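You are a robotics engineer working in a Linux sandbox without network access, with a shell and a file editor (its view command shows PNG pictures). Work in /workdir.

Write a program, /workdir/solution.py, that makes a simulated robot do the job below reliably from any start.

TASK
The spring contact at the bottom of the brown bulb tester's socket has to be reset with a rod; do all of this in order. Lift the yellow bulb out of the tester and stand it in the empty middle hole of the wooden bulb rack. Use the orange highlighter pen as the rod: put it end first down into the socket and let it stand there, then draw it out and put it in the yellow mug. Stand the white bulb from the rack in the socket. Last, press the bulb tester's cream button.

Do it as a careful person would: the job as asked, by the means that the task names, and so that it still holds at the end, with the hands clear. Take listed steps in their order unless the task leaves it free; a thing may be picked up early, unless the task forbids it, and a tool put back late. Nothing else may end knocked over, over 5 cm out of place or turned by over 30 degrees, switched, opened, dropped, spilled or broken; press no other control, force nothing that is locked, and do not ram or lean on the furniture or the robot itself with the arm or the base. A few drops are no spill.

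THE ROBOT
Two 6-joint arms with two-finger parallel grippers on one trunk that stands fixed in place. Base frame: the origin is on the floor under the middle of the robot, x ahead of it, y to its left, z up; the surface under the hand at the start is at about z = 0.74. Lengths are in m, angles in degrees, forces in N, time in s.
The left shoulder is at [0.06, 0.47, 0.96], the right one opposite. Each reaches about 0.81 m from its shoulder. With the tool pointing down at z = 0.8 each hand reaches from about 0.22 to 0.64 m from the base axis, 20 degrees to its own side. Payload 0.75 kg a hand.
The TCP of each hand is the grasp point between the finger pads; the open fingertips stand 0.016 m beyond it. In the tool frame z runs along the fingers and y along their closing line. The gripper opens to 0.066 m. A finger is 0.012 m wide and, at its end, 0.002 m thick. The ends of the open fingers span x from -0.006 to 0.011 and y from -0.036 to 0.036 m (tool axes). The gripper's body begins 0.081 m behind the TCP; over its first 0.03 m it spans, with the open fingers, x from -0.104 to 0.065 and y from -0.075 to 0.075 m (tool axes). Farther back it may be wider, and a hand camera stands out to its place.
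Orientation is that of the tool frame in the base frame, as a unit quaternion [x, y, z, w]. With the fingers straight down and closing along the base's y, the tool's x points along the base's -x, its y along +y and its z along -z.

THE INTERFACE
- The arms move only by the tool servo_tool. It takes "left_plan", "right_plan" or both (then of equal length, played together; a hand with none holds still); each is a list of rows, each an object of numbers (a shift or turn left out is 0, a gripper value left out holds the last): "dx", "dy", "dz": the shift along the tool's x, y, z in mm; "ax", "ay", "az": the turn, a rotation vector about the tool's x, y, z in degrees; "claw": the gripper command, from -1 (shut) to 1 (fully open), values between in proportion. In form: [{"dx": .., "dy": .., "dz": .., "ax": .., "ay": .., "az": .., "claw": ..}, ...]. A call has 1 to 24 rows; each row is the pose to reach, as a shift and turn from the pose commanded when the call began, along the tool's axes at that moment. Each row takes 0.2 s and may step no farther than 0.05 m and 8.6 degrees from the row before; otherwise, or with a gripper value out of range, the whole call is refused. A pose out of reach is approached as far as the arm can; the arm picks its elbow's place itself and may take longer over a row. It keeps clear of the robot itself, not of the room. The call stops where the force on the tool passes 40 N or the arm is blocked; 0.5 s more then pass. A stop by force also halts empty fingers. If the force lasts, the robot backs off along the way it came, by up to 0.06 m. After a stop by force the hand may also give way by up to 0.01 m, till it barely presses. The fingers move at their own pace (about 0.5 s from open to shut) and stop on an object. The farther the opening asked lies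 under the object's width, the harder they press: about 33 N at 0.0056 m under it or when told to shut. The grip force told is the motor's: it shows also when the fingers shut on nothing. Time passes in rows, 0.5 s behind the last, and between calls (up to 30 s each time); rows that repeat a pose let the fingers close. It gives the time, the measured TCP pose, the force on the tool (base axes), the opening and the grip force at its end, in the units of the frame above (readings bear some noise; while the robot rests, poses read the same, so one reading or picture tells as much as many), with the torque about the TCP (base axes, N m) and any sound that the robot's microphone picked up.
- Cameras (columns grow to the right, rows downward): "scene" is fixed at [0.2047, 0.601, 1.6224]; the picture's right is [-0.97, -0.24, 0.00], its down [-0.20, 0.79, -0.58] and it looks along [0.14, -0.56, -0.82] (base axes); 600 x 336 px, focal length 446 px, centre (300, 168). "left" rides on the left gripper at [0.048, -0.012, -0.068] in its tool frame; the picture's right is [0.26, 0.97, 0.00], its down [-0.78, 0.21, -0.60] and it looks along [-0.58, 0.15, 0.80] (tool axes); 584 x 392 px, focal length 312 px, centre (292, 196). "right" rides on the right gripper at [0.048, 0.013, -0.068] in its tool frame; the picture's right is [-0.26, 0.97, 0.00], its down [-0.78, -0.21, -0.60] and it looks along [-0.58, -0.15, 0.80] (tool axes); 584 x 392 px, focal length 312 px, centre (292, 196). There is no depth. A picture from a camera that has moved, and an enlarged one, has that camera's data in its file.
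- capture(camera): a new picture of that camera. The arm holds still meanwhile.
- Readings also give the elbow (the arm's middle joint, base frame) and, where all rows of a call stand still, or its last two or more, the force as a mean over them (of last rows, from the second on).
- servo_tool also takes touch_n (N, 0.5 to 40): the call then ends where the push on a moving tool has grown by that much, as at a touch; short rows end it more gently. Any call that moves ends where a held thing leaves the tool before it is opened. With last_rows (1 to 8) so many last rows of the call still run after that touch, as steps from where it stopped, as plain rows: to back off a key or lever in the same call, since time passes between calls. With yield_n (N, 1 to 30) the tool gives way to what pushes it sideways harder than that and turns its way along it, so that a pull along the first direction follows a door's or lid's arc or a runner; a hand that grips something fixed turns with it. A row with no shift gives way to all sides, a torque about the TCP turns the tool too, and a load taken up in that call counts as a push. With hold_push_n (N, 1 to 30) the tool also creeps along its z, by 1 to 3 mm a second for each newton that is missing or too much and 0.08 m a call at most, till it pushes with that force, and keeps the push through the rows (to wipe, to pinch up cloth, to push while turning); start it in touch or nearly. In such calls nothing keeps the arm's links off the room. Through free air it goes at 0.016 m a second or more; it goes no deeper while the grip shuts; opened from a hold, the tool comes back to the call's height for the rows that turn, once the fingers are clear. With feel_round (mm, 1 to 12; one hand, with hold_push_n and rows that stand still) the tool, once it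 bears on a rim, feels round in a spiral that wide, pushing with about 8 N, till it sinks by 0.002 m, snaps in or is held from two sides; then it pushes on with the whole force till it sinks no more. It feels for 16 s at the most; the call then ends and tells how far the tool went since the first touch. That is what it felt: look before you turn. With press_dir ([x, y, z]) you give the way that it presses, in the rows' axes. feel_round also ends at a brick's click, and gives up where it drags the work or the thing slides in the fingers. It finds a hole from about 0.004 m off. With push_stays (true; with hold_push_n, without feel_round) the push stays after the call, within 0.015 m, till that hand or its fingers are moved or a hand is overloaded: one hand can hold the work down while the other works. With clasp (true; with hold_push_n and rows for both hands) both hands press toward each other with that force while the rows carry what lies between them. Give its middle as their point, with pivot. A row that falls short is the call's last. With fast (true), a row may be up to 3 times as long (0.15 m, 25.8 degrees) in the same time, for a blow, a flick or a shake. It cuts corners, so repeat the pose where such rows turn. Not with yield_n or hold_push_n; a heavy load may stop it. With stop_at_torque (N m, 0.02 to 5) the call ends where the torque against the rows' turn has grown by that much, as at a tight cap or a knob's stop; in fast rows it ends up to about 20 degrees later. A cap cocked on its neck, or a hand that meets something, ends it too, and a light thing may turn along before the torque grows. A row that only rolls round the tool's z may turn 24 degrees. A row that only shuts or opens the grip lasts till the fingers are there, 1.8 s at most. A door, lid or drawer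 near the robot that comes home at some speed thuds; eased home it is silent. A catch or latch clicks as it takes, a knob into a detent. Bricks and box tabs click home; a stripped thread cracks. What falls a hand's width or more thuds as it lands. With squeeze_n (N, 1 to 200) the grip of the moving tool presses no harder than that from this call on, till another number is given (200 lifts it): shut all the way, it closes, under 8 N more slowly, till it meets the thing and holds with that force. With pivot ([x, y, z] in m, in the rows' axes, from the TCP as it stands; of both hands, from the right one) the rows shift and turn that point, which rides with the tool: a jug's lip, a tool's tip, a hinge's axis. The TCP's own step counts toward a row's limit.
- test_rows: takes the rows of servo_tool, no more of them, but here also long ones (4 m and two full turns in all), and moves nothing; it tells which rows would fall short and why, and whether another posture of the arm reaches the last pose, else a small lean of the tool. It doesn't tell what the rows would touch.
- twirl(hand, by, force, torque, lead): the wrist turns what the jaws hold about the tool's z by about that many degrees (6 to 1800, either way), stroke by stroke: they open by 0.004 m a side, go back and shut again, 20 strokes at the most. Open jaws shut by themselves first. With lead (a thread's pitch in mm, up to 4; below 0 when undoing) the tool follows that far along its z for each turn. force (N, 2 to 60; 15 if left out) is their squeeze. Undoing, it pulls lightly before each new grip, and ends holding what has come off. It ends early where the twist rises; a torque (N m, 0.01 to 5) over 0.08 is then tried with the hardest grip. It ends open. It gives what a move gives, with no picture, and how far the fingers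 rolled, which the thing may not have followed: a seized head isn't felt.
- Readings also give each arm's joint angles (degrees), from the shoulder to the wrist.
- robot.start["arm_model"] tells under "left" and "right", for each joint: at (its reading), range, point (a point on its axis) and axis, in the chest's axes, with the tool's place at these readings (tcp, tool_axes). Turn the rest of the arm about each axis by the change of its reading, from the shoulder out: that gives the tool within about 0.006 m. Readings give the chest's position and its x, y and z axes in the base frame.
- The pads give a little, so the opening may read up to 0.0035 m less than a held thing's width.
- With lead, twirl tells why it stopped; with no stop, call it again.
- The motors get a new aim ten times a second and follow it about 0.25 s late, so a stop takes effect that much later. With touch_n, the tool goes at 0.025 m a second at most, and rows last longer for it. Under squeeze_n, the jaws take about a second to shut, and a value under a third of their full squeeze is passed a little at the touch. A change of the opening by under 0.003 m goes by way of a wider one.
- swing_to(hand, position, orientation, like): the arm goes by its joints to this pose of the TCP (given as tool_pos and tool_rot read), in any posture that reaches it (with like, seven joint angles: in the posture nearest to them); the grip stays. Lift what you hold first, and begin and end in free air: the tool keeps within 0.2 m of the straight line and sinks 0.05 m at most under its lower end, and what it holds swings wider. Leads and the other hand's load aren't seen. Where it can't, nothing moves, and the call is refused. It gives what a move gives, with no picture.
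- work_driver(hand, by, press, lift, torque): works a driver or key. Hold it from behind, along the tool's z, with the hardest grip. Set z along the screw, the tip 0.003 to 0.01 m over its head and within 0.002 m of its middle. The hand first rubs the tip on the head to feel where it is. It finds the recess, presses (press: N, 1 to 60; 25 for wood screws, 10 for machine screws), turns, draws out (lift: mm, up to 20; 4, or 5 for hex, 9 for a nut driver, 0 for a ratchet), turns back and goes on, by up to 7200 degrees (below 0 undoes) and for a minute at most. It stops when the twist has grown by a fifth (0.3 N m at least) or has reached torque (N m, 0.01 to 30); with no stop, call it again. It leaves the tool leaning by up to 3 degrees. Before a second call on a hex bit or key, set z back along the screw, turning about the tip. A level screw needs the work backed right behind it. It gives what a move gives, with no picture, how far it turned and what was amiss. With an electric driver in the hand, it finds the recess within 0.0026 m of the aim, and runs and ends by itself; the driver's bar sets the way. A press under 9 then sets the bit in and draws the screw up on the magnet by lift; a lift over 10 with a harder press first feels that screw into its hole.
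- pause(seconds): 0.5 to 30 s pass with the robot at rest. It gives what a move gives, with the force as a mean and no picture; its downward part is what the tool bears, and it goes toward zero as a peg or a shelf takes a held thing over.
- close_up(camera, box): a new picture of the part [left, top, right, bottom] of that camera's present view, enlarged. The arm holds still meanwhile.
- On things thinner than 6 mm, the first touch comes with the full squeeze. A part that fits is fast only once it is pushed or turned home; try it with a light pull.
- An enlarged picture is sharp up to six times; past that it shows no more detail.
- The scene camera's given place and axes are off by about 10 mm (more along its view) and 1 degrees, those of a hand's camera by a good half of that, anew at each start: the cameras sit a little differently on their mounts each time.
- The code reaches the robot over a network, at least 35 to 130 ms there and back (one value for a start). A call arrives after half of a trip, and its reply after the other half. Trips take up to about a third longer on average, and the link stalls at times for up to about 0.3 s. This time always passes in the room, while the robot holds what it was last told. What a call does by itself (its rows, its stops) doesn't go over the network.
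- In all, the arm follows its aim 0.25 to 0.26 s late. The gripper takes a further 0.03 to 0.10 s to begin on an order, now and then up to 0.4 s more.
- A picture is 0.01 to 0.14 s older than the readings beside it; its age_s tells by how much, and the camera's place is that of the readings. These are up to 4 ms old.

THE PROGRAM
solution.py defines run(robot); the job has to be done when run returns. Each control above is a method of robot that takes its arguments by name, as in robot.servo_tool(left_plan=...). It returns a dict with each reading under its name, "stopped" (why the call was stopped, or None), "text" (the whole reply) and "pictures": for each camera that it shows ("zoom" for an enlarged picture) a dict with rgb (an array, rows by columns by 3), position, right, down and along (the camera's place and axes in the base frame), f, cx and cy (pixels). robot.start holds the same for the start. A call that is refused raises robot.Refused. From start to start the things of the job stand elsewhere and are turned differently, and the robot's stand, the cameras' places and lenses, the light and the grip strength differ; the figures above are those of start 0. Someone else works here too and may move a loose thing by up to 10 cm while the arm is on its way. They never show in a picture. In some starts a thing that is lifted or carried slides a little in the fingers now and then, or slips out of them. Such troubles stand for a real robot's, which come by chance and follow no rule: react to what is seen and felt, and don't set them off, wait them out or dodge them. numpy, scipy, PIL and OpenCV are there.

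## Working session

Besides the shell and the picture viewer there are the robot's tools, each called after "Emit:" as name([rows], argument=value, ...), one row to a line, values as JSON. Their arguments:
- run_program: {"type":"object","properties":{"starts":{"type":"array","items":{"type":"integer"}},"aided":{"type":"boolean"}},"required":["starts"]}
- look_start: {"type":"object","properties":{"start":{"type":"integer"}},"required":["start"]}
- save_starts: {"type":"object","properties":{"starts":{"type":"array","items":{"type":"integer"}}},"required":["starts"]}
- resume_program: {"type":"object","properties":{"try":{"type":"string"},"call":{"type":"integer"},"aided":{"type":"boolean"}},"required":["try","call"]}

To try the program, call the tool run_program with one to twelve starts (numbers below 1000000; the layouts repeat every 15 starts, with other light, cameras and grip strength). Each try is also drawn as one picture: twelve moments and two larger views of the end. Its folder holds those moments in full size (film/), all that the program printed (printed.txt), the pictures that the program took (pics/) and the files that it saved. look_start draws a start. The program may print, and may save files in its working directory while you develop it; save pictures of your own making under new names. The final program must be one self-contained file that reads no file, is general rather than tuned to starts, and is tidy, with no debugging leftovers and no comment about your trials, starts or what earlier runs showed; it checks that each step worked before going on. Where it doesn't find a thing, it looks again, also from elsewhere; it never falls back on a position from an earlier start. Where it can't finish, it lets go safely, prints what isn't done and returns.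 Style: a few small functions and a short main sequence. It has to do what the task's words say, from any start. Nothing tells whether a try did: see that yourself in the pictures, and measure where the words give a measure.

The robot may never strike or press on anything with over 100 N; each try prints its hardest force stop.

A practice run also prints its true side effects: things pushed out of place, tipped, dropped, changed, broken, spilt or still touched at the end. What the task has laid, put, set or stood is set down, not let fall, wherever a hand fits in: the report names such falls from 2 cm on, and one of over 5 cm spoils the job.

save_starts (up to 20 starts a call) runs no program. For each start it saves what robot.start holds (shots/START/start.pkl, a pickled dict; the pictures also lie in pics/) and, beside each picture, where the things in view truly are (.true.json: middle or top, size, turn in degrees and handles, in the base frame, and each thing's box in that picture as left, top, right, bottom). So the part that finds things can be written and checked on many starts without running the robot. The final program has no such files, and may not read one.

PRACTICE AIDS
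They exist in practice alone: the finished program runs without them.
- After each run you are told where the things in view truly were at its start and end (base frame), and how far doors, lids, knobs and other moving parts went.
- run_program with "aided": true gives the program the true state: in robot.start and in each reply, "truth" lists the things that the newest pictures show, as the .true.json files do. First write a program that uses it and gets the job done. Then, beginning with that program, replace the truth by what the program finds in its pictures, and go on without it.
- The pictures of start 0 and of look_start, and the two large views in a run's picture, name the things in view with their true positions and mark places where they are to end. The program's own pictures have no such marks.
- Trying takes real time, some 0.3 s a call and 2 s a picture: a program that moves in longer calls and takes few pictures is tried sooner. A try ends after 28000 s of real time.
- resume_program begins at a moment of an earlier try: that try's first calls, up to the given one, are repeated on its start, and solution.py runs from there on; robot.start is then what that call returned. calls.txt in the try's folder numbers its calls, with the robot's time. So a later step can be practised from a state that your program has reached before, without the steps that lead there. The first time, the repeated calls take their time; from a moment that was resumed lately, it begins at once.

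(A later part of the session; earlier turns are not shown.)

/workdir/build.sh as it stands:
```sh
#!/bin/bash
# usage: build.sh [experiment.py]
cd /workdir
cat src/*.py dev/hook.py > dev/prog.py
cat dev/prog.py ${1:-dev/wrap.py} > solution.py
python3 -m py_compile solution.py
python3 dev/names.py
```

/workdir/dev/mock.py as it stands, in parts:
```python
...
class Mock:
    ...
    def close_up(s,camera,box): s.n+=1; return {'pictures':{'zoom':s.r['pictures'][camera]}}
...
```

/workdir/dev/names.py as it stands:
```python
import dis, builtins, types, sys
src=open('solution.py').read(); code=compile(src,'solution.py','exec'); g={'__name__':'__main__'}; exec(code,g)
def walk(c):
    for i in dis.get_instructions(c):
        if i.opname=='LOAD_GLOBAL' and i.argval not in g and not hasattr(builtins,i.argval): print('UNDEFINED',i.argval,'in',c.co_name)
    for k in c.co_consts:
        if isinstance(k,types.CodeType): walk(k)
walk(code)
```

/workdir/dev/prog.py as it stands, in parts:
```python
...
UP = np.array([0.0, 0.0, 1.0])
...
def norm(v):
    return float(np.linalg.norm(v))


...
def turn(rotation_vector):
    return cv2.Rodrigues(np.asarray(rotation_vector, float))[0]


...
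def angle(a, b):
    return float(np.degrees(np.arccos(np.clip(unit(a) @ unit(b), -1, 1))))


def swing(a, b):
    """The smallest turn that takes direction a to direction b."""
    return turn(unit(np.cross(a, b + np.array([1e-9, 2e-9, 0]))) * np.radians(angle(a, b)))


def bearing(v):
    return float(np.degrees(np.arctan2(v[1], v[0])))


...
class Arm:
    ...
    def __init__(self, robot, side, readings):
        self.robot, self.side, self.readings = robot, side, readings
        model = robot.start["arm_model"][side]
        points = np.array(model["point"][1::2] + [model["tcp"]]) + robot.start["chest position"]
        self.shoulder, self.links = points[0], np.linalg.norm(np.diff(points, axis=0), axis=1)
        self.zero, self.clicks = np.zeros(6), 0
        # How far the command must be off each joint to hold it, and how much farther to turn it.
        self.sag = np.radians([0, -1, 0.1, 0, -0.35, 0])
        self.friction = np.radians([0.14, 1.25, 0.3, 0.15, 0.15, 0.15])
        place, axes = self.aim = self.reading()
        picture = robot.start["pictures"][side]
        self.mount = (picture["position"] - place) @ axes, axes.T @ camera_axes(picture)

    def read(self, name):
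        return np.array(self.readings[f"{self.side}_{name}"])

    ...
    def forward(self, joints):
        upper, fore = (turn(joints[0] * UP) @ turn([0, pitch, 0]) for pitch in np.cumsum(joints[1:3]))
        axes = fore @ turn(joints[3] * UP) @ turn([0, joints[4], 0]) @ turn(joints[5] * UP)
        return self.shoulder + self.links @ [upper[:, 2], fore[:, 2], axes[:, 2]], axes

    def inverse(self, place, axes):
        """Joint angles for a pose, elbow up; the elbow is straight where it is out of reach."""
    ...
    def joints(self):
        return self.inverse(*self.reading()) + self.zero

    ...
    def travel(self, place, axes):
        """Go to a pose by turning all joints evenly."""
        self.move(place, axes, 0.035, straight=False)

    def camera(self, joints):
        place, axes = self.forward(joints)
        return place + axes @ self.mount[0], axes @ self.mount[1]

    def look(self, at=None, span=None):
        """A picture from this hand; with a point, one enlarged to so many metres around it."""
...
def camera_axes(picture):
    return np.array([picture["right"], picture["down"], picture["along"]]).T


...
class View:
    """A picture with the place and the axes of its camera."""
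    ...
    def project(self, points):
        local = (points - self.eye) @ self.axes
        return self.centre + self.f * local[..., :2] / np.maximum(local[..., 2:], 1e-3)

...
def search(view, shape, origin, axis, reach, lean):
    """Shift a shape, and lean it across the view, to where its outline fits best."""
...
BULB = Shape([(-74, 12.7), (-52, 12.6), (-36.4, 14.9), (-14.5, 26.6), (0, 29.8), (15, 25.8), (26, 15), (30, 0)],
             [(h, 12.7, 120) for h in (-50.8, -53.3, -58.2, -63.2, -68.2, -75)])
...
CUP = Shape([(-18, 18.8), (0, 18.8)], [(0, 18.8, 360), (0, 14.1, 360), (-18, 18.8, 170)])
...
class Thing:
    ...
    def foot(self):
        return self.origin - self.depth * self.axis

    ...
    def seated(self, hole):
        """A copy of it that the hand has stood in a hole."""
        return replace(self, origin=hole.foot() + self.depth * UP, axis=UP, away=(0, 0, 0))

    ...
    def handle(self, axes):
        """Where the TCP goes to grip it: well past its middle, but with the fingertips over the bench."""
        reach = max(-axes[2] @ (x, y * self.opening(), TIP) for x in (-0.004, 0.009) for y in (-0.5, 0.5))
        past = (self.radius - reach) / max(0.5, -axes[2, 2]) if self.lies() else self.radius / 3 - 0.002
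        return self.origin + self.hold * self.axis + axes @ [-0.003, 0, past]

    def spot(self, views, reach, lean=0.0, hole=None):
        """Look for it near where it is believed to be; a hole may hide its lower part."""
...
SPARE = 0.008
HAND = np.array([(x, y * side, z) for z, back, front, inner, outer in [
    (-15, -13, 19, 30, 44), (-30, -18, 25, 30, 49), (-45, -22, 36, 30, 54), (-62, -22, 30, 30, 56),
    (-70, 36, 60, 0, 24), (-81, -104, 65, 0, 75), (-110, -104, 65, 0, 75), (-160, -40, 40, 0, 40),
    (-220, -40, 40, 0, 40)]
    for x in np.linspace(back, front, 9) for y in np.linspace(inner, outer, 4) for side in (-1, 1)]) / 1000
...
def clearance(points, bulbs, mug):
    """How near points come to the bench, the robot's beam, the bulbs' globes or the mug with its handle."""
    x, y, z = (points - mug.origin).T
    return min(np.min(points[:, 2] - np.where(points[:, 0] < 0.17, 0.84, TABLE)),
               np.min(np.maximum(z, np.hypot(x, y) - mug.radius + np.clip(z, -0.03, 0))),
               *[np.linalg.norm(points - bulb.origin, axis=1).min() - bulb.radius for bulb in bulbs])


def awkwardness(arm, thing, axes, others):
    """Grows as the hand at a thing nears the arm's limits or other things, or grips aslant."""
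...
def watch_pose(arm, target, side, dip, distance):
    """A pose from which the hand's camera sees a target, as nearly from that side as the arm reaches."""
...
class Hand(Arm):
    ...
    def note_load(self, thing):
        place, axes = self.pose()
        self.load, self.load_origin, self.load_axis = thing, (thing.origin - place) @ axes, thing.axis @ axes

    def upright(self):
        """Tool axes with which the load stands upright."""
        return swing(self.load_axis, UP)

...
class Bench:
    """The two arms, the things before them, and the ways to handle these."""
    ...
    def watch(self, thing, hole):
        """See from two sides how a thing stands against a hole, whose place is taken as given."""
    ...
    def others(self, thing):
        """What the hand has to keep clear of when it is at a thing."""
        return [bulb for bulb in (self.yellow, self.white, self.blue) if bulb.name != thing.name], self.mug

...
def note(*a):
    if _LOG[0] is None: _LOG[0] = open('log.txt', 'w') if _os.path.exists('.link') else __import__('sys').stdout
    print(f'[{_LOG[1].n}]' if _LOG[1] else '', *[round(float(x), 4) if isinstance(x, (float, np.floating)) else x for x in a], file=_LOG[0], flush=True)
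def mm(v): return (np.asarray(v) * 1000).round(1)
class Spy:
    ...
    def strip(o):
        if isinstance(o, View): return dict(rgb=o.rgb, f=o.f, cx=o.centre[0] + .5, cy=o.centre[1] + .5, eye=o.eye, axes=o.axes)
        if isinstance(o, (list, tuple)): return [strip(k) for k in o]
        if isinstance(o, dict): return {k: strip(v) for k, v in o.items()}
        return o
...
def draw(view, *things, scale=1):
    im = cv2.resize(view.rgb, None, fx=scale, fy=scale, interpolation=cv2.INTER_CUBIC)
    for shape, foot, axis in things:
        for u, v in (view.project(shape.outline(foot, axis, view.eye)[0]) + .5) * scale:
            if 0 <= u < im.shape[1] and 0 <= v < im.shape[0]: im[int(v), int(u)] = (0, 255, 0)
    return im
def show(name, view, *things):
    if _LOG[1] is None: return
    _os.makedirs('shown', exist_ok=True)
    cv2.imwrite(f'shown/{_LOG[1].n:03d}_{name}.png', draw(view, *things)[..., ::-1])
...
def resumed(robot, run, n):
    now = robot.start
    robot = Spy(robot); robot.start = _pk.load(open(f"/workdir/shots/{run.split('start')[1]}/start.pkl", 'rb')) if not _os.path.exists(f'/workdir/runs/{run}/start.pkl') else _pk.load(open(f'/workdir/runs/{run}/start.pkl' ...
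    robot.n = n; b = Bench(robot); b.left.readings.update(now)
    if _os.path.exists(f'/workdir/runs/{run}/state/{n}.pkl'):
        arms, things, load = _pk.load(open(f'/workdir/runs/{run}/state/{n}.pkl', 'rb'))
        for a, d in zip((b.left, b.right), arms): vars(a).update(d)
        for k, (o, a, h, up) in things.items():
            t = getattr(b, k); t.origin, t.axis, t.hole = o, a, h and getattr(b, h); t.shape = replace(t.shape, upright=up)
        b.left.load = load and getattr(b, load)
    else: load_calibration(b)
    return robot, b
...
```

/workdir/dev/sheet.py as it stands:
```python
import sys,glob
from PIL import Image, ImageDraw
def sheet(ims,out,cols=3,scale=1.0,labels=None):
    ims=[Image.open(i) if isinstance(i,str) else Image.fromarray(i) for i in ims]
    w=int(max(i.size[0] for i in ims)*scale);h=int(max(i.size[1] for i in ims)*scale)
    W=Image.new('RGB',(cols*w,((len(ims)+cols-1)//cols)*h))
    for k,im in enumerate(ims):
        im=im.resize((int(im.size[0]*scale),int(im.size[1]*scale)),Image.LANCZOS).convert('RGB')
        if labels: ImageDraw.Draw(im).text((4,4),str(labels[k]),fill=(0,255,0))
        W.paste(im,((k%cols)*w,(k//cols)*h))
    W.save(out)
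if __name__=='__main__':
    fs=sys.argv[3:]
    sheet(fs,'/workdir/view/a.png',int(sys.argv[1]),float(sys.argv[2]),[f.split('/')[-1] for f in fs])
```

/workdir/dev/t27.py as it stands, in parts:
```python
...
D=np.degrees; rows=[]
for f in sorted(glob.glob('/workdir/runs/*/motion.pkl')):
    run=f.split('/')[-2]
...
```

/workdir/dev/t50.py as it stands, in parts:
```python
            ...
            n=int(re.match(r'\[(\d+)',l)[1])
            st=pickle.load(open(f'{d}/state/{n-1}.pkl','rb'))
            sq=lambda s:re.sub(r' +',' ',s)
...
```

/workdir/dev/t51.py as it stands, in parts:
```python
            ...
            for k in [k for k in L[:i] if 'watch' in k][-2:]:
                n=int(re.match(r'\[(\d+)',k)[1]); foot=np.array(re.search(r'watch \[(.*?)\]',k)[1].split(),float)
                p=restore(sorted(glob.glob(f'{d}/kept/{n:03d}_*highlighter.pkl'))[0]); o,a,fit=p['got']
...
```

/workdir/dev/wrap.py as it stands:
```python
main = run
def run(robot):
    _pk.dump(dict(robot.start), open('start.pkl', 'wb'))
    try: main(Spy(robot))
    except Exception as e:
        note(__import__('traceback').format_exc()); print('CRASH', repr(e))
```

```bash
cd /workdir; python3 dev/ev.py 037; ./lg 037_start159 95 135 "TEXT|spot"; cat runs/036_start159/pics/175_zoom.json | head -c 700; echo; cat > dev/t60.py <<'E'
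import sys,json,pickle
from prog import *
import prog
from PIL import Image
class R: start=pickle.load(open('../runs/037_start159/start.pkl','rb'))
b=Bench(R())
arms,things,load=pickle.load(open('../runs/037_start159/state/100.pkl','rb'))
given=b.right.mount
for a,d in zip((b.left,b.right),arms): vars(a).update(d)
b.cup.origin=things['cup'][0]
def view(n):
    p=f'../runs/036_start159/pics/{n:03d}_zoom'; j=json.load(open(p+'.json')); j['rgb']=np.array(Image.open(p+'.png').convert('RGB'))
    ax=camera_axes(j)@given[1].T; pl=np.array(j['position'])-ax@given[0]
    return View(j,*b.right.camera(b.right.inverse(pl,ax)+b.right.zero))
t=b.yellow; t.origin=b.cup.origin+.106*UP
ims=[]
for pair in [(125,130),(138,143),(148,153),(161,165),(175,180),(184,189),(193,198),(202,206),(211,215),(220,224),(243,248),(255,260),(268,273),(281,286)]:
    vs=[view(n) for n in pair]; o=[]
    for v in vs:
        s=replace(b.cup); s.spot([v],.025); o.append(mm(s.origin-b.cup.origin)); v.eye+=b.cup.origin-s.origin
    r=t.spot(vs,.025,15,b.cup) or t.spot(vs,.045,66,b.cup)
    print(pair,r,mm(t.foot()-b.cup.origin),np.degrees(t.axis[:2]).round(1),*o)
    if pair[0] in(148,161,175,184):
        for v in vs:
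            u,w=(v.project(b.cup.origin)*4).astype(int); ims.append(draw(v,(BULB,t.origin,t.axis),(CUP,b.cup.origin,UP),scale=4)[w-200:w+300,u-220:u+220][::-1,::-1])
cv2.imwrite('../view/a.png',np.vstack([np.hstack(ims[:4]),np.hstack(ims[4:])])[...,::-1])
E
cd dev; python3 t60.py
```

```text
159 cal0.84/0.6 |75y10.9 t w12 w30 w10 w-13 w-17 ok |151h12.0 t RELAY165lef |186h4.7 t w26 w3 w-22 w-23 ok |248h3.9 t w10 w32 w4 ok |299w3.6 t w10 w26 w4 w-22 w-23 ok p2.5
[96] watch [2.2 0.8 11.5] 3.146 True ([0, -1, 10], 3) 52.2
[100] carry [0.7 1.4 2.8]
[107] watch [5.7 2.6 30.] 4.085 True ([2, 2, 32], 5) 52.2
[111] carry [0.8 -1. 2.6]
[118] watch [1.2 -1.9 10.] 0.865 True ([1, -2, 10], 1) 52.2
[120] carry [0.6 0.3 1.]
[121] carry [0.4 -0.2 -0.4]
[122] carry [2.6 -2. 7.]
[129] watch [1.3 0.6 -12.6] 2.135 True ([-1, -1, -12], 1) 52.2
[130] width 0.065
{"position": [0.2907, -0.2887, 0.9602], "right": [-0.7236, 0.6683, 0.1726], "down": [0.3527, 0.1431, 0.9248], "along": [0.5932, 0.73, -0.3392], "f": 828.3, "cx": 329.2, "cy": 322.1, "age_s": 0.091}
(125, 130) True [ 7.3  2.1 30.6] [-5.8 -0.6] [-1.5 -0.   0.9] [-1.3 -0.6  2.3]
(138, 143) True [3.  0.2 7.2] [-0.6  0.1] [-0.  -0.9  1.7] [-1.1  0.1  0.3]
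(148, 153) True [ 1.2 -0.8 -2.2] [-0.3  1.4] [-0.9 -0.3  0.4] [ 0.9 -1.3  1.6]
(161, 165) True [ 0.2 -1.  -2.2] [-0.4  1.3] [ 1.  -2.1  1.8] [ 0.5 -0.9  0.2]
(175, 180) True [-0.4 -0.1 -6.3] [-0.1  0.5] [ 3.8 -3.4  0.7] [ 4.5 -4.1  1.8]
(184, 189) True [ 0.3  0.3 -7.7] [-1.1 -0.8] [ 6.1 -4.8  2.4] [ 6.1 -3.8  0.7]
(193, 198) True [-0.6 -0.7 -7.5] [0.5 0.5] [ 8.6 -5.1  1. ] [12.  -5.5  0.7]
(202, 206) True [ 0.1 -0.1 -7.8] [ 0.1 -1.7] [14.1 -5.8  0.5] [ 9.2 -6.   2.1]
(211, 215) True [ -0.3   0.2 -10.2] [ 0.4 -2.4] [11.4 -5.6  1.3] [13.6 -5.   1.9]
(220, 224) True [-0.3  0.1 -5. ] [ 0.1 -3.1] [15.8 -6.1  1.5] [13.2 -6.3  1.9]
(243, 248) True [11.2  6.5 14.5] [6.9 2.6] [14.7 -0.8 -0.2] [13.8 -2.6  2.8]
(255, 260) True [ 6.  0. 12.] [0.2 0.7] [11.8 -2.6  2.2] [ 9.8 -2.5  1.7]
(268, 273) True [ 6.7 -5.3  1.3] [-3.4 -1. ] [ 7.2 -2.   2. ] [ 9.6 -0.8  1.2]
(281, 286) True [ 7.  -8.6 -1.2] [ 2.4 -2. ] [-0.3  7.5  2.7] [-1.7  6.5  2.1]
```

View /workdir/view/a.png

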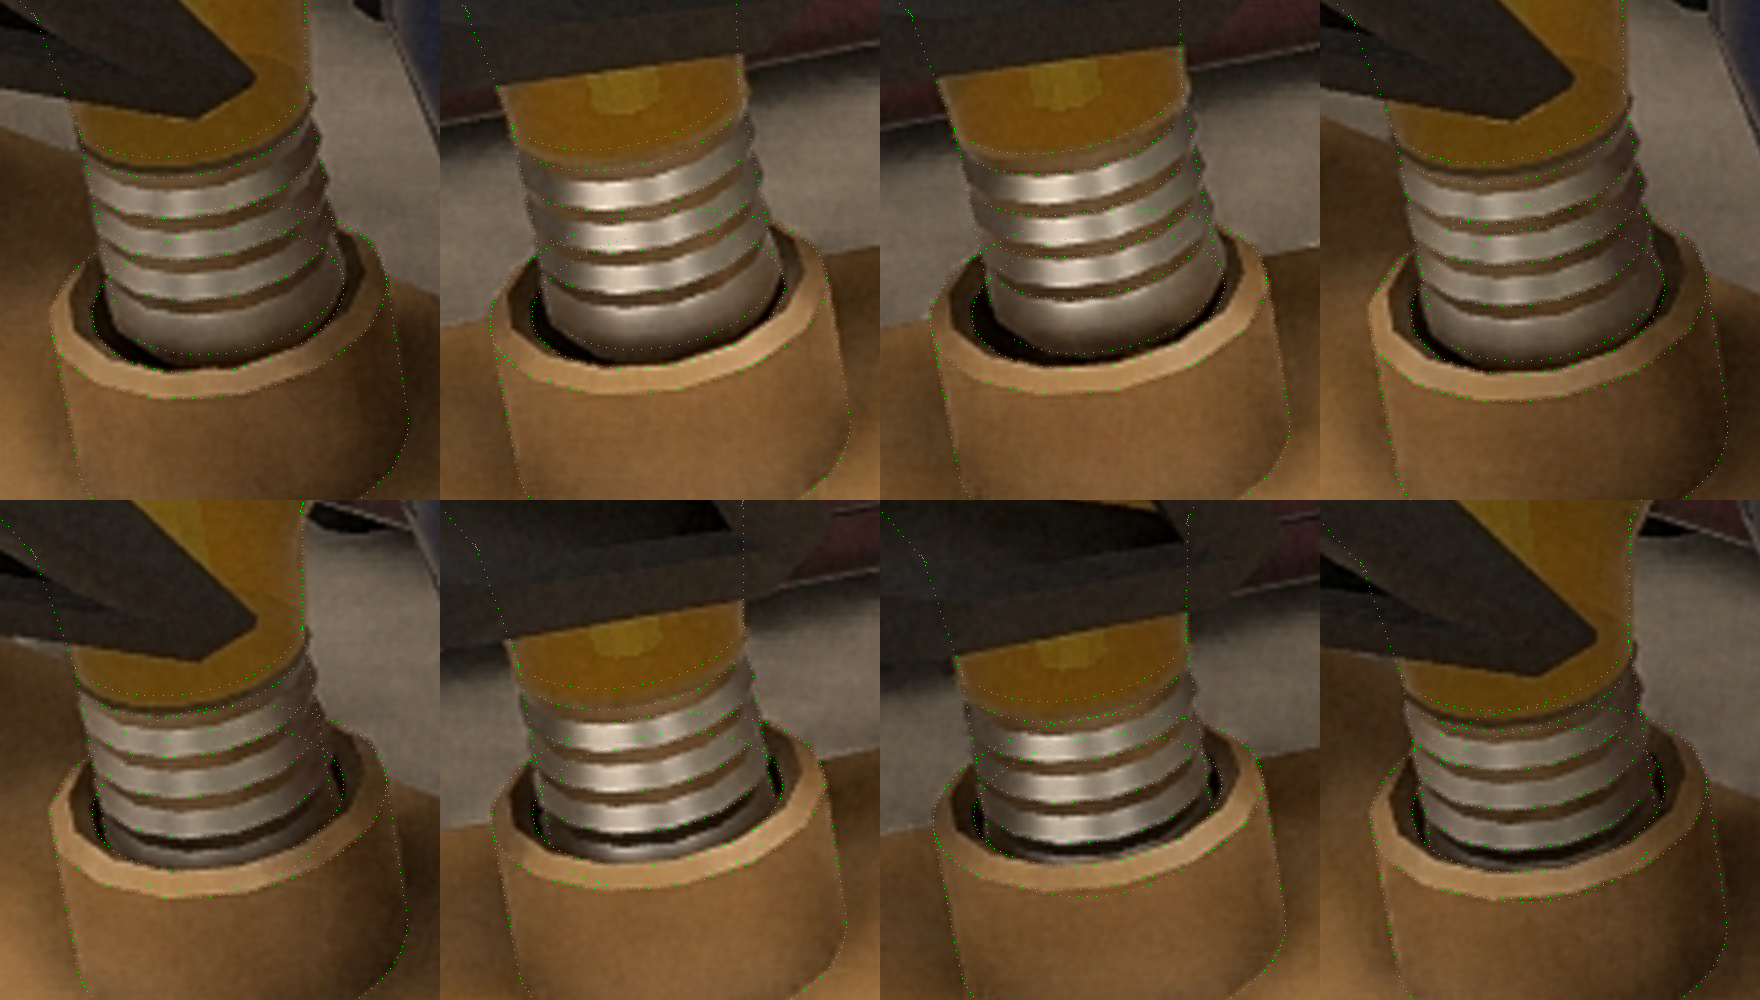

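```bash
cd /workdir; cat > dev/e60.py <<'E'
def run(robot):
    robot, b = resumed(robot, '037_start159', 129); arm = b.left; thing, hole = b.yellow, b.cup
    b.right.aim = b.right.forward(b.right.joints() + b.right.sag - b.right.zero)
    note('left', arm.pose(), np.degrees(arm.joints()), arm.read('wrist_force'))
    b.watch(thing, hole); arm.note_load(thing); note('load', mm(arm.load_origin), arm.load_axis)
    p, a = arm.pose(); note('white in tool', mm((b.white.origin - p) @ a), 'gap', SPARE + clearance(p + HAND @ a.T, *b.others(thing)))
    t = b.white.origin + [0, -.02, .02]
    for k, side in enumerate([(-60, 15, .3), (-60, 40, .3), (-30, 5, .3), (10, 5, .3), (40, 10, .3)]):
        pose = watch_pose(b.right, t, *side); note(side, pose[0])
        if pose[0][2] < .88: pose[0][2] = .88
        b.right.travel(*pose); show(f'side{k}', b.right.look(t, .15))
    r = robot.close_up(camera='scene', box=[200, 190, 400, 302]); cv2.imwrite('shown/scene.png', r['pictures']['zoom']['rgb'][..., ::-1])
    show('own', arm.look())
E
./build.sh dev/e60.py
```

```text
(no output)
```

Emit:
resume_program(try="036_start159", call=157, aided=true)

```text
start 159: the program ran to its end; ended at 292 s after 26 calls; force stops 0; side effects: dead bulb is still touched; good bulb is still touched; picture: runs/038_start159/film.png
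truly, at the start (base frame, m): yellow light bulb middle [0.68, 0.15, 0.849], turned -90.0 degrees; bulb rack middle cup top [0.5, -0.05, 0.75], turned -90.0 degrees; highlighter middle [0.284, 0.067, 0.748], turned -180.0 degrees; bulb tester socket top [0.68, 0.15, 0.795], turned -90.0 degrees; mug middle [0.331, 0.19, 0.787], turned 92.0 degrees; white light bulb middle [0.5, 0.025, 0.804], turned -90.0 degrees; bulb tester test button middle [0.62, 0.11, 0.793], slid to -0.0 (shut 0.0, open 0.003); blue light bulb middle [0.5, -0.125, 0.804], turned -90.0 degrees; bulb rack middle [0.5, -0.05, 0.753], turned -90.0 degrees; D battery middle [0.485, 0.225, 0.759], turned -90.0 degrees; battery tester test button middle [0.487, 0.372, 0.771], slid to -0.0 (shut 0.0, open 0.003); rechargeable AA battery middle [0.475, 0.295, 0.751], turned -90.0 degrees; rechargeable AA battery middle [0.498, 0.295, 0.751], turned -90.0 degrees; tape rewinder lid middle [0.654, -0.09, 0.811], turned to -0.0 degrees (shut 0.0, open 100.0); battery tester plus contact middle [0.543, 0.367, 0.78], slid to -0.0 (shut 0.0, open 0.001); teal nine volt battery middle [0.485, 0.145, 0.752], turned -90.0 degrees
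truly, at the end (base frame, m): yellow light bulb middle [0.508, -0.055, 0.812], turned -112.0 degrees; bulb rack middle cup top [0.508, -0.054, 0.75], turned -88.0 degrees; highlighter middle [0.284, 0.067, 0.748], turned -180.0 degrees; bulb tester socket top [0.68, 0.15, 0.795], turned -90.0 degrees; mug middle [0.331, 0.19, 0.787], turned 92.0 degrees; white light bulb middle [0.505, 0.021, 0.804], turned -88.0 degrees; bulb tester test button middle [0.62, 0.11, 0.793], slid to -0.0 (shut 0.0, open 0.003); bulb rack middle [0.508, -0.054, 0.753], turned -88.0 degrees; blue light bulb middle [0.511, -0.129, 0.804], turned -88.0 degrees; tape rewinder lid middle [0.654, -0.09, 0.811], turned to -0.0 degrees (shut 0.0, open 100.0); tape rewinder middle [0.655, -0.09, 0.774], turned -90.0 degrees; AA battery middle [0.52, 0.145, 0.751], turned -90.0 degrees; teal nine volt battery middle [0.485, 0.145, 0.752], turned -90.0 degrees; AA battery middle [0.542, 0.145, 0.751], turned -90.0 degrees; bulb tester middle [0.66, 0.15, 0.778], turned -90.0 degrees; battery tray middle [0.51, 0.215, 0.75], turned -90.0 degrees
truly, parts that move: bulb tester test button slides from 0 (shut) to 3 (open) mm: -0 at the start, -0 to -0 on the way, -0 at the end; battery tester test button slides from 0 (shut) to 3 (open) mm: -0 at the start, -0 to -0 on the way, -0 at the end; tape rewinder lid turns from 0 (shut) to 100 (open) degrees: -0 at the start, -0 to -0 on the way, -0 at the end; battery tester plus contact slides from 0 (shut) to 1 (open) mm: -0 at the start, -0 to -0 on the way, -0 at the end; battery tester sliding contact slides from 0 (shut) to 20 (open) mm: 0 at the start, 0 to 0 on the way, 0 at the end; battery charger start button slides from 0 (shut) to 3 (open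) mm: -0 at the start, -0 to -0 on the way, -0 at the end; battery charger lid turns from 0 (shut) to 100 (open) degrees: -0 at the start, -0 to -0 on the way, -0 at the end
```

```bash
cd /workdir; cat runs/038_start159/log.txt | cut -c1-200; P=runs/038_start159/shown; python3 dev/sheet.py 3 0.9 $P/*side*.png $P/scene.png; python3 -c "
import cv2; a=cv2.imread('view/a.png'); cv2.imwrite('view/a.png',a[::-1,::-1])"
```

```text
[129] left (array([ 0.5162, -0.0545,  0.8142]), array([[ 0.1275, -0.9033,  0.4096],
       [-0.8018, -0.337 , -0.4936],
       [ 0.5839, -0.2654, -0.7672]])) [ -48.6932   68.8451   41.1825   -2.0724   30.1066 -152.5155] [-5.1  3.9  3.6]
[132]   spot rack's middle hole 1 [ 6.3 -3.4  1.6] 0.0 0.54
[136]   spot rack's middle hole 1 [11.1 -4.7 -0. ] 0.0 0.51
[136]   spot yellow bulb 2 [-0.3 -0.7  4.7] 0.5 0.36
[136] watch [ 1.5  0.4 -7.9] 2.6028 True ([0.0, -1.0, -8.0], 1) 51.5
[136] load [  6.8   3.8 -24.6] [ 0.5929 -0.2215 -0.7742]
[136] white in tool [-59.4 -21.1 -55.9] gap 0.0035
[136] (-60, 15, 0.3) [0.3099 0.0586 0.908 ]
[139] (-60, 40, 0.3) [0.3382 0.0448 0.9946]
[140] TEXT right hand out of reach, approached as far as the arm can: row 5 (row 5: the arm would meet the other arm; short by 0.015 m and 5.0 degrees)
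[141] TEXT right hand out of reach, approached as far as the arm can: row 1 (row 1: the arm would meet the other arm; short by 0.034 m and 3.0 degrees)
[143] (-30, 5, 0.3) [ 0.3035 -0.0477  0.872 ]
[144] TEXT right hand out of reach, approached as far as the arm can: row 1 (row 1: the arm would meet the other arm; short by 0.018 m and 5.0 degrees)
[146] (10, 5, 0.3) [ 0.3863 -0.1643  0.872 ]
[147] TEXT right hand out of reach, approached as far as the arm can: row 1 (row 1: the arm would meet the other arm; short by 0.007 m and 5.0 degrees)
[149] (40, 10, 0.3) [ 0.4885 -0.1977  0.8901]
[150] TEXT right hand out of reach, approached as far as the arm can: row 1 (row 1: the arm would meet the other arm; short by 0.015 m and 5.0 degrees)
```

View /workdir/view/a.png

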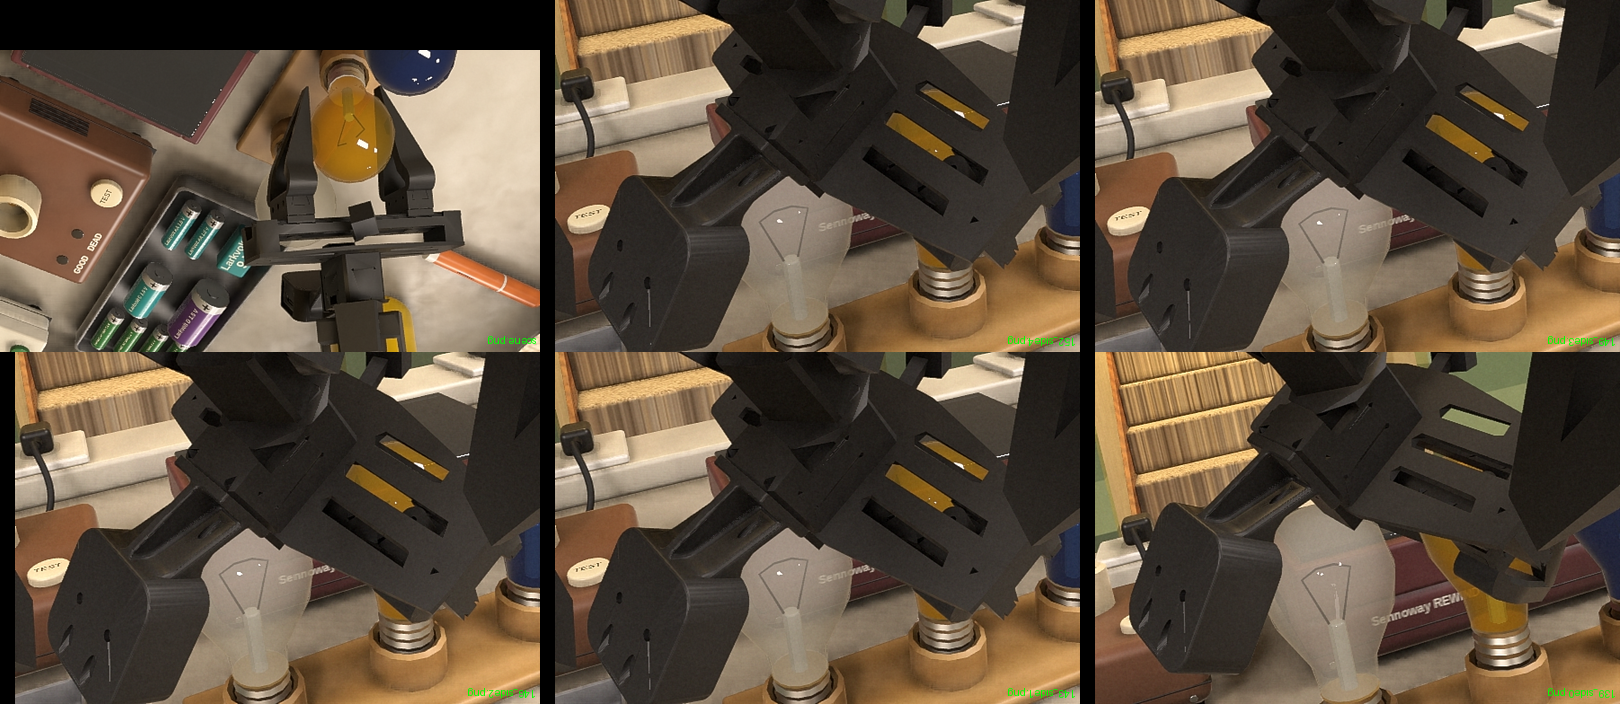

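```bash
cd /workdir; cat > dev/t61.py <<'E'
import sys,json,pickle,glob,re
from prog import *
for d in sorted(sum([glob.glob('/workdir/runs/'+a+'*') for a in sys.argv[1:]],[])):
    class R: start=pickle.load(open(d+'/start.pkl','rb'))
    b=Bench(R()); L=open(d+'/log.txt').read().split('\n')
    g=[int(l.split()[0].strip('[]')) for l in L if ' GRIP ' in l]
    out=[];last=None;fin=None
    for n in range(g[0],g[1]):
        arms,things,load=pickle.load(open(f'{d}/state/{n}.pkl','rb'))
        if load!='yellow': continue
        o=arms[0]['load_origin']
        if last is None or norm(o-last)>1e-6: out.append(mm(o).round().astype(int).tolist()); last=o; fin=arms,things
    arms,things=fin; vars(b.left).update(arms[0])
    for k,(o,a,h,u) in things.items(): getattr(b,k).origin=o
    ax=b.left.forward(b.left.inverse(*b.left.aim)-b.left.sag+b.left.zero)[1]; ax=swing(ax@b.left.load_axis,UP)@ax
    p=b.yellow.seated(b.cup).origin-ax@last
    c=[re.search(r'carry \[(.*)\]',l).group(1).split() for l in L if ' carry ' in l and int(l.split()[0].strip('[]'))<g[1]][-1]
    w=[l for l in L if ' watch ' in l and int(l.split()[0].strip('[]'))<g[1]][-2]
    print(d[-3:],*[str(o).replace(' ','') for o in out],'tilt',round(angle(ax[:,2],-UP)),'white',mm((b.white.origin-p)@ax).round(),'gap',mm(SPARE+clearance(p+HAND@ax.T,*b.others(b.yellow))),'short',c[2],'w',re.search(r'watch \[(.*?)\]',w).group(1).split()[2])
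E
cd dev; python3 t61.py 024 025 035 037
```

```text
121 [3,-1,-10] [3,-1,-8] [3,-1,-9] tilt 40 white [-58. -28. -45.] gap 13.5 short 3.6 w -16.
122 [3,-1,-9] [1,-2,-10] [2,-2,-11] tilt 39 white [-60. -22. -48.] gap 11.6 short 3.6 w -14.5
123 [4,-1,-10] [4,-1,-13] [4,-2,-12] tilt 36 white [-56. -25. -50.] gap 9.1 short 3.5 w -15.9
124 [7,-2,-13] [5,-1,-15] [7,-2,-16] [6,0,-17] [4,2,-19] [2,4,-24] tilt 36 white [-56. -21. -64.] gap -3.3 short 6.3 w -16.2
125 [2,0,-8] [-1,-3,-10] [-1,-3,-10] tilt 35 white [-63. -28. -47.] gap 11.8 short 3.5 w -16.5
126 [2,1,-10] [1,-2,-6] [1,-2,-6] tilt 33 white [-62. -27. -40.] gap 18.0 short 2.2 w -14.9
128 [9,-2,-14] [13,1,-29] [13,2,-29] tilt 31 white [-51. -17. -63.] gap 0.0 short 3.2 w -15.
129 [4,-2,-10] [0,-2,-8] [1,-3,-9] tilt 40 white [-62. -23. -46.] gap 12.9 short 3.5 w -13.3
130 [4,-2,-11] [5,-3,-18] [5,-3,-18] tilt 38 white [-58. -26. -51.] gap 8.5 short 3.4 w -15.6
131 [5,-2,-10] [5,0,-12] [5,0,-13] tilt 36 white [-59. -23. -44.] gap 14.7 short 2.3 w -16.
132 [4,-1,-10] [3,0,-10] [3,0,-10] tilt 40 white [-60. -25. -46.] gap 13.2 short 4.3 w -15.1
133 [3,-1,-8] [3,0,-10] [3,0,-10] tilt 40 white [-58. -23. -45.] gap 13.8 short 3.4 w -14.6
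134 [3,-1,-8] [3,1,-5] [3,0,-5] [2,0,-6] tilt 36 white [-63. -22. -40.] gap 19.5 short 3.9 w -13.9
135 [5,-2,-11] [2,-2,-8] [2,-2,-9] tilt 40 white [-60. -27. -45.] gap 13.9 short 3.4 w -15.1
136 [1,0,-7] [2,0,-16] [4,0,-17] tilt 37 white [-56. -21. -56.] gap 3.7 short 3.9 w -15.2
137 [4,-1,-9] [2,0,-7] [4,-1,-9] [3,1,-11] tilt 40 white [-59. -19. -47.] gap 12.5 short 4.2 w -16.1
138 [6,-2,-12] [5,-3,-10] [6,-4,-12] [6,-2,-16] tilt 39 white [-56. -28. -50.] gap 9.4 short 6.6 w -15.9
139 [4,0,-9] [2,-2,-9] [3,-2,-10] tilt 37 white [-61. -25. -44.] gap 15.5 short 3.6 w -15.5
140 [3,-1,-10] [1,-3,-12] [2,-3,-12] tilt 36 white [-63. -26. -44.] gap 14.8 short 3.5 w -13.5
141 [8,-1,-13] [7,0,-10] [7,1,-10] tilt 31 white [-57. -19. -45.] gap 14.5 short 2.3 w -14.8
130 [4,0,-10] [5,0,-15] [5,0,-15] tilt 38 white [-56. -21. -53.] gap 6.8 short 3.9 w -15.5
143 [3,-1,-10] [4,-2,-10] [3,-2,-10] [2,-1,-10] tilt 40 white [-60. -28. -43.] gap 15.6 short 3.4 w -14.2
144 [3,-2,-10] [1,-2,-8] [2,-2,-10] tilt 39 white [-60. -27. -44.] gap 14.6 short 3.4 w -13.4
145 [2,-1,-8] [4,0,-8] [4,0,-8] tilt 39 white [-58. -21. -44.] gap 14.9 short 3.4 w -15.3
146 [3,-1,-8] [3,1,-9] [3,1,-9] tilt 36 white [-58. -20. -47.] gap 12.2 short 2.5 w -14.3
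147 [2,-1,-10] [0,-1,-9] [1,-2,-10] tilt 40 white [-62. -28. -45.] gap 14.2 short 3.6 w -14.9
148 [6,-2,-12] [5,-2,-14] [6,-2,-16] tilt 38 white [-56. -24. -52.] gap 7.5 short 3.6 w -16.
149 [4,-1,-10] [4,-1,-6] [4,-1,-7] tilt 38 white [-59. -21. -44.] gap 15.1 short 4.1 w -16.2
150 [5,-1,-10] [1,-2,-8] [2,-1,-9] tilt 39 white [-60. -26. -44.] gap 14.6 short 3.1 w -15.7
151 [2,-2,-8] [2,-2,-7] [2,-1,-9] tilt 40 white [-60. -28. -44.] gap 15.6 short 3.7 w -16.2
152 [5,-2,-10] [5,-2,-13] [6,-3,-15] tilt 39 white [-57. -22. -52.] gap 7.8 short 4.2 w -14.3
153 [3,0,-8] [3,-1,-8] [5,-1,-10] [3,0,-11] [3,2,-11] tilt 40 white [-59. -19. -49.] gap 10.6 short 3.3 w -15.9
159 [10,-4,-15] [7,-3,-14] [8,-3,-16] tilt 38 white [-54. -30. -50.] gap 10.4 short 7. w -12.6
```

```bash
cd /workdir; cat > dev/t62.py <<'E'
import sys,json,pickle,glob,re
from prog import *
def recs(p):
    with open(p,'rb') as f:
        while True:
            try: yield pickle.load(f)
            except EOFError: return
for d in sorted(sum([glob.glob('/workdir/runs/'+a+'*') for a in sys.argv[1:]],[])):
    class R: start=pickle.load(open(d+'/start.pkl','rb'))
    b=Bench(R()); L=open(d+'/log.txt').read().split('\n')
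    l=[l for l in L if ' take ' in l][0]; n=int(l.split()[0].strip('[]'))
    sp=[int(k.split()[0].strip('[]')) for k in L if ' spot ' in k][1]
    arms,things,load=pickle.load(open(f'{d}/state/{n-1}.pkl','rb')); vars(b.left).update(arms[0]); b.yellow.origin,b.yellow.axis=things['yellow'][:2]
    out=[]
    for r in recs(d+'/motion.pkl'):
        if sp<r[0]<=n:
            for j in ((r[1][1],r[3]) if r[0]==n else (r[3],)):
                p,a=b.left.forward(j+b.left.zero); out.append(str(mm(p-b.yellow.handle(a)).round().astype(int).tolist()).replace(' ',''))
    w=[l for l in L if ' watch ' in l][0]
    print(d[-3:],*out,l.split()[-2:],'z',mm(b.yellow.origin[2]),'fr',np.degrees(b.left.friction[1:3]).round(2),'w',re.search(r'watch \[(.*?)\]',w).group(1).split()[2])
E
cd dev; python3 t62.py 024 025 035 037
```

```text
121 [-1,-2,-2] [0,-1,-2] [0,-1,-2] [0,-1,-2] ['54.3', '25.4'] z 875.6 fr [1.18 0.27] w 5.9
122 [-1,0,-3] [1,-1,-1] [1,-1,-1] [0,-1,-1] ['54.6', '21.3'] z 871.7 fr [1.18 0.31] w 7.5
123 [0,-1,-6] [-1,0,-5] [0,0,-3] [0,0,-3] [0,-1,-2] ['52.9', '32.1'] z 872.1 fr [1.19 0.31] w 17.3
124 [0,-1,-4] [-1,0,-8] [-1,0,-6] [-1,0,-6] [-1,0,-6] ['52.0', '33.0'] z 871.9 fr [1.21 0.27] w 12.8
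125 [-1,1,-5] [0,0,-4] [0,0,0] [0,0,0] [0,0,0] ['53.7', '20.8'] z 875.2 fr [1.2  0.31] w 13.
126 [2,0,-1] [2,0,-1] [2,0,-1] ['54.0', '28.9'] z 874.1 fr [1.18 0.29] w 6.8
128 [0,-1,-4] [0,0,-6] [-1,0,-9] [-1,0,-9] [-1,1,-9] ['51.9', '33.2'] z 867.4 fr [1.2  0.28] w 10.4
129 [-3,-3,-4] [-1,0,-3] [0,-1,-2] [0,-1,-2] [-1,-1,-2] ['53.8', '29.9'] z 875.2 fr [1.2  0.28] w 8.
130 [0,-2,-2] [0,0,-5] [0,-2,-4] [0,-2,-4] [0,-2,-3] ['53.2', '25.2'] z 868.9 fr [1.19 0.29] w 15.6
131 [-1,-1,-2] [-1,-1,-2] [-2,0,-3] ['53.6', '29.9'] z 869.5 fr [1.19 0.28] w 5.6
132 [0,0,-3] [0,0,-2] [0,0,-2] [0,-1,-2] ['53.8', '23.3'] z 875.3 fr [1.19 0.29] w 7.3
133 [-1,0,-1] [-1,0,-1] [-1,-1,-1] ['54.4', '26.8'] z 873.1 fr [1.18 0.28] w 5.
134 [-1,0,-2] [-1,-1,0] [-1,-1,0] [-1,-1,0] ['53.8', '32.4'] z 874.7 fr [1.18 0.29] w 8.8
135 [-1,-2,-2] [-1,-1,-5] [0,0,-4] [0,0,-4] [-1,-1,-4] ['53.6', '27.9'] z 875.4 fr [1.19 0.32] w 10.1
136 [-1,-1,-3] [1,-1,0] [1,-1,0] [0,-2,2] ['54.5', '30.9'] z 871.2 fr [1.18 0.28] w 17.8
137 [0,0,-2] [0,0,-2] [-1,0,-2] ['54.0', '33.1'] z 873.0 fr [1.17 0.3 ] w 5.6
138 [-1,-3,-3] [-2,-1,-6] [-1,0,-5] [-1,0,-5] [-1,0,-5] ['53.7', '30.0'] z 873.1 fr [1.2  0.29] w 11.7
139 [0,0,-2] [0,0,-2] [0,0,-2] ['53.9', '32.6'] z 873.0 fr [1.2  0.29] w 11.3
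140 [0,-1,-2] [0,-1,-2] [0,-1,-2] ['54.0', '20.3'] z 872.7 fr [1.18 0.3 ] w 12.3
141 [0,0,-5] [-1,1,-8] [0,0,-7] [0,0,-7] [-2,1,-7] ['52.6', '27.2'] z 874.2 fr [1.19 0.31] w 9.2
130 [0,-1,-4] [-1,0,-4] [1,0,-2] [1,0,-2] [0,0,-2] ['54.2', '24.8'] z 871.1 fr [1.18 0.29] w 18.3
143 [0,-1,-2] [0,-1,-2] [0,-2,-2] ['54.2', '32.9'] z 872.4 fr [1.17 0.3 ] w 4.9
144 [0,-2,-2] [0,-2,-2] [0,-1,-2] ['53.9', '22.1'] z 874.2 fr [1.2  0.28] w 3.8
145 [-1,-2,-1] [-1,-2,-1] [0,-2,0] ['54.6', '32.9'] z 872.9 fr [1.17 0.33] w 7.8
146 [0,-1,0] [0,-1,0] [0,-1,0] ['53.8', '24.0'] z 870.8 fr [1.17 0.26] w 2.8
147 [0,-2,-2] [0,-2,-2] [1,-2,-1] ['53.6', '32.7'] z 875.1 fr [1.18 0.27] w 10.
148 [0,-2,-3] [1,-2,-3] [-1,-1,-6] [-1,-1,-6] [-1,0,-6] ['53.5', '25.6'] z 872.8 fr [1.19 0.29] w 10.7
149 [0,0,-4] [0,0,-4] [0,0,-3] [0,0,-3] [0,0,-3] ['54.2', '31.2'] z 877.1 fr [1.21 0.35] w 13.3
150 [0,0,-3] [0,1,-4] [0,0,-4] [0,0,-4] [0,0,-3] ['54.2', '22.3'] z 875.0 fr [1.19 0.29] w 14.9
151 [-1,-1,0] [-1,-1,0] [-2,-2,0] ['54.6', '31.5'] z 873.3 fr [1.17 0.28] w 8.5
152 [0,0,-4] [-1,0,-4] [-1,0,-4] [-1,0,-4] [-1,0,-4] ['53.7', '31.7'] z 871.6 fr [1.19 0.25] w 11.2
153 [0,0,-3] [0,0,-3] [0,0,0] [0,0,0] [0,0,0] ['54.5', '32.9'] z 872.5 fr [1.19 0.3 ] w 7.4
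159 [0,-2,-7] [1,1,-8] [-2,0,-10] [-2,0,-10] [-1,1,-10] ['52.2', '33.0'] z 874.5 fr [1.2  0.28] w 11.5
```

```bash
cd /workdir; cat > dev/t63.py <<'E'
import sys,json,pickle,glob,re
from prog import *
d='/workdir/runs/037_start159'
class R: start=pickle.load(open(d+'/start.pkl','rb'))
b=Bench(R())
arms,things,load=pickle.load(open(f'{d}/state/97.pkl','rb')); vars(b.left).update(arms[0])
for k,(o,a,h,u) in things.items(): getattr(b,k).origin=o
t=b.yellow.seated(b.cup); up=b.left.upright()
for s in range(0,360,6):
    ax=turn(np.radians(s)*UP)@up; c=awkwardness(b.left,t,ax,b.others(t)); p=t.handle(ax); j=b.left.inverse(p,ax)
    if -130<bearing(ax[:,2])<20: print(round(bearing(ax[:,2])),round(c,1),np.degrees(j).round(),[mm(SPARE+clearance(p+HAND@ax.T,[o],b.mug)) for o in (b.white,b.blue)],mm((b.white.origin-p)@ax).round())
E
cd dev; python3 t63.py | sed 's/np.float64//g'
```

```text
-127 inf [-39.  89.   0. -40.  90. -61.] [(-12.1), (27.1)] [-12.  63. -47.]
-121 inf [-39.  89.   0. -40.  86. -65.] [(-13.9), (28.7)] [-19.  60. -50.]
-115 inf [-39.  89.   0. -39.  82. -70.] [(-14.2), (30.9)] [-25.  55. -52.]
-109 inf [-39.  89.   0. -38.  78. -75.] [(-10.1), (33.4)] [-30.  50. -54.]
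-103 inf [-40.  89.   0. -37.  74. -80.] [(-6.4), (36.3)] [-36.  44. -56.]
-97 inf [-40.  89.   0. -35.  70. -86.] [(-2.3), (39.3)] [-41.  38. -57.]
-91 inf [-41.  79.  20. -36.  58. -86.] [(2.0), (41.9)] [-46.  32. -57.]
-85 53.9 [-42.  75.  28. -35.  51. -89.] [(3.7), (44.0)] [-49.  25. -57.]
-79 27.7 [-43.  72.  34. -33.  45. -95.] [(5.3), (46.3)] [-53.  18. -56.]
-73 18.7 [ -44.   70.   39.  -30.   39. -102.] [(6.7), (48.6)] [-56.  10. -55.]
-67 20.8 [ -45.   68.   42.  -25.   35. -110.] [(6.1), (51.1)] [-58.   3. -53.]
-61 12.9 [ -47.   67.   44.  -19.   31. -121.] [(8.3), (51.0)] [-59.  -4. -51.]
-55 7.6 [ -48.   66.   45.  -10.   29. -134.] [(12.7), (47.5)] [-60. -12. -48.]
-49 6.8 [ -49.   66.   46.   -0.   28. -149.] [(14.2), (43.9)] [-60. -19. -45.]
-43 6.7 [ -51.   66.   46.   10.   29. -163.] [(16.0), (40.3)] [-60. -26. -42.]
-37 inf [ -52.   67.   44.   19.   31. -176.] [(15.2), (36.8)] [-58. -33. -38.]
-31 inf [-53.  68.  42.  25.  34. 173.] [(14.3), (32.8)] [-56. -40. -34.]
-25 13.1 [-54.  69.  39.  30.  39. 164.] [(13.6), (28.1)] [-54. -46. -29.]
-19 10.2 [-55.  71.  35.  33.  44. 157.] [(11.2), (23.4)] [-51. -51. -24.]
-13 13.9 [-56.  74.  30.  35.  50. 151.] [(9.5), (18.8)] [-47. -56. -20.]
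-7 inf [-57.  78.  22.  36.  57. 148.] [(9.2), (14.6)] [-42. -60. -14.]
-1 inf [-58.  87.   4.  36.  69. 147.] [(10.3), (11.0)] [-38. -64.  -9.]
5 inf [-59.  89.   0.  37.  74. 143.] [(10.0), (7.3)] [-32. -67.  -4.]
11 inf [-59.  89.   0.  38.  78. 138.] [(10.9), (3.5)] [-27. -69.   1.]
17 inf [-60.  89.   0.  39.  82. 132.] [(12.8), (1.1)] [-21. -71.   6.]
```

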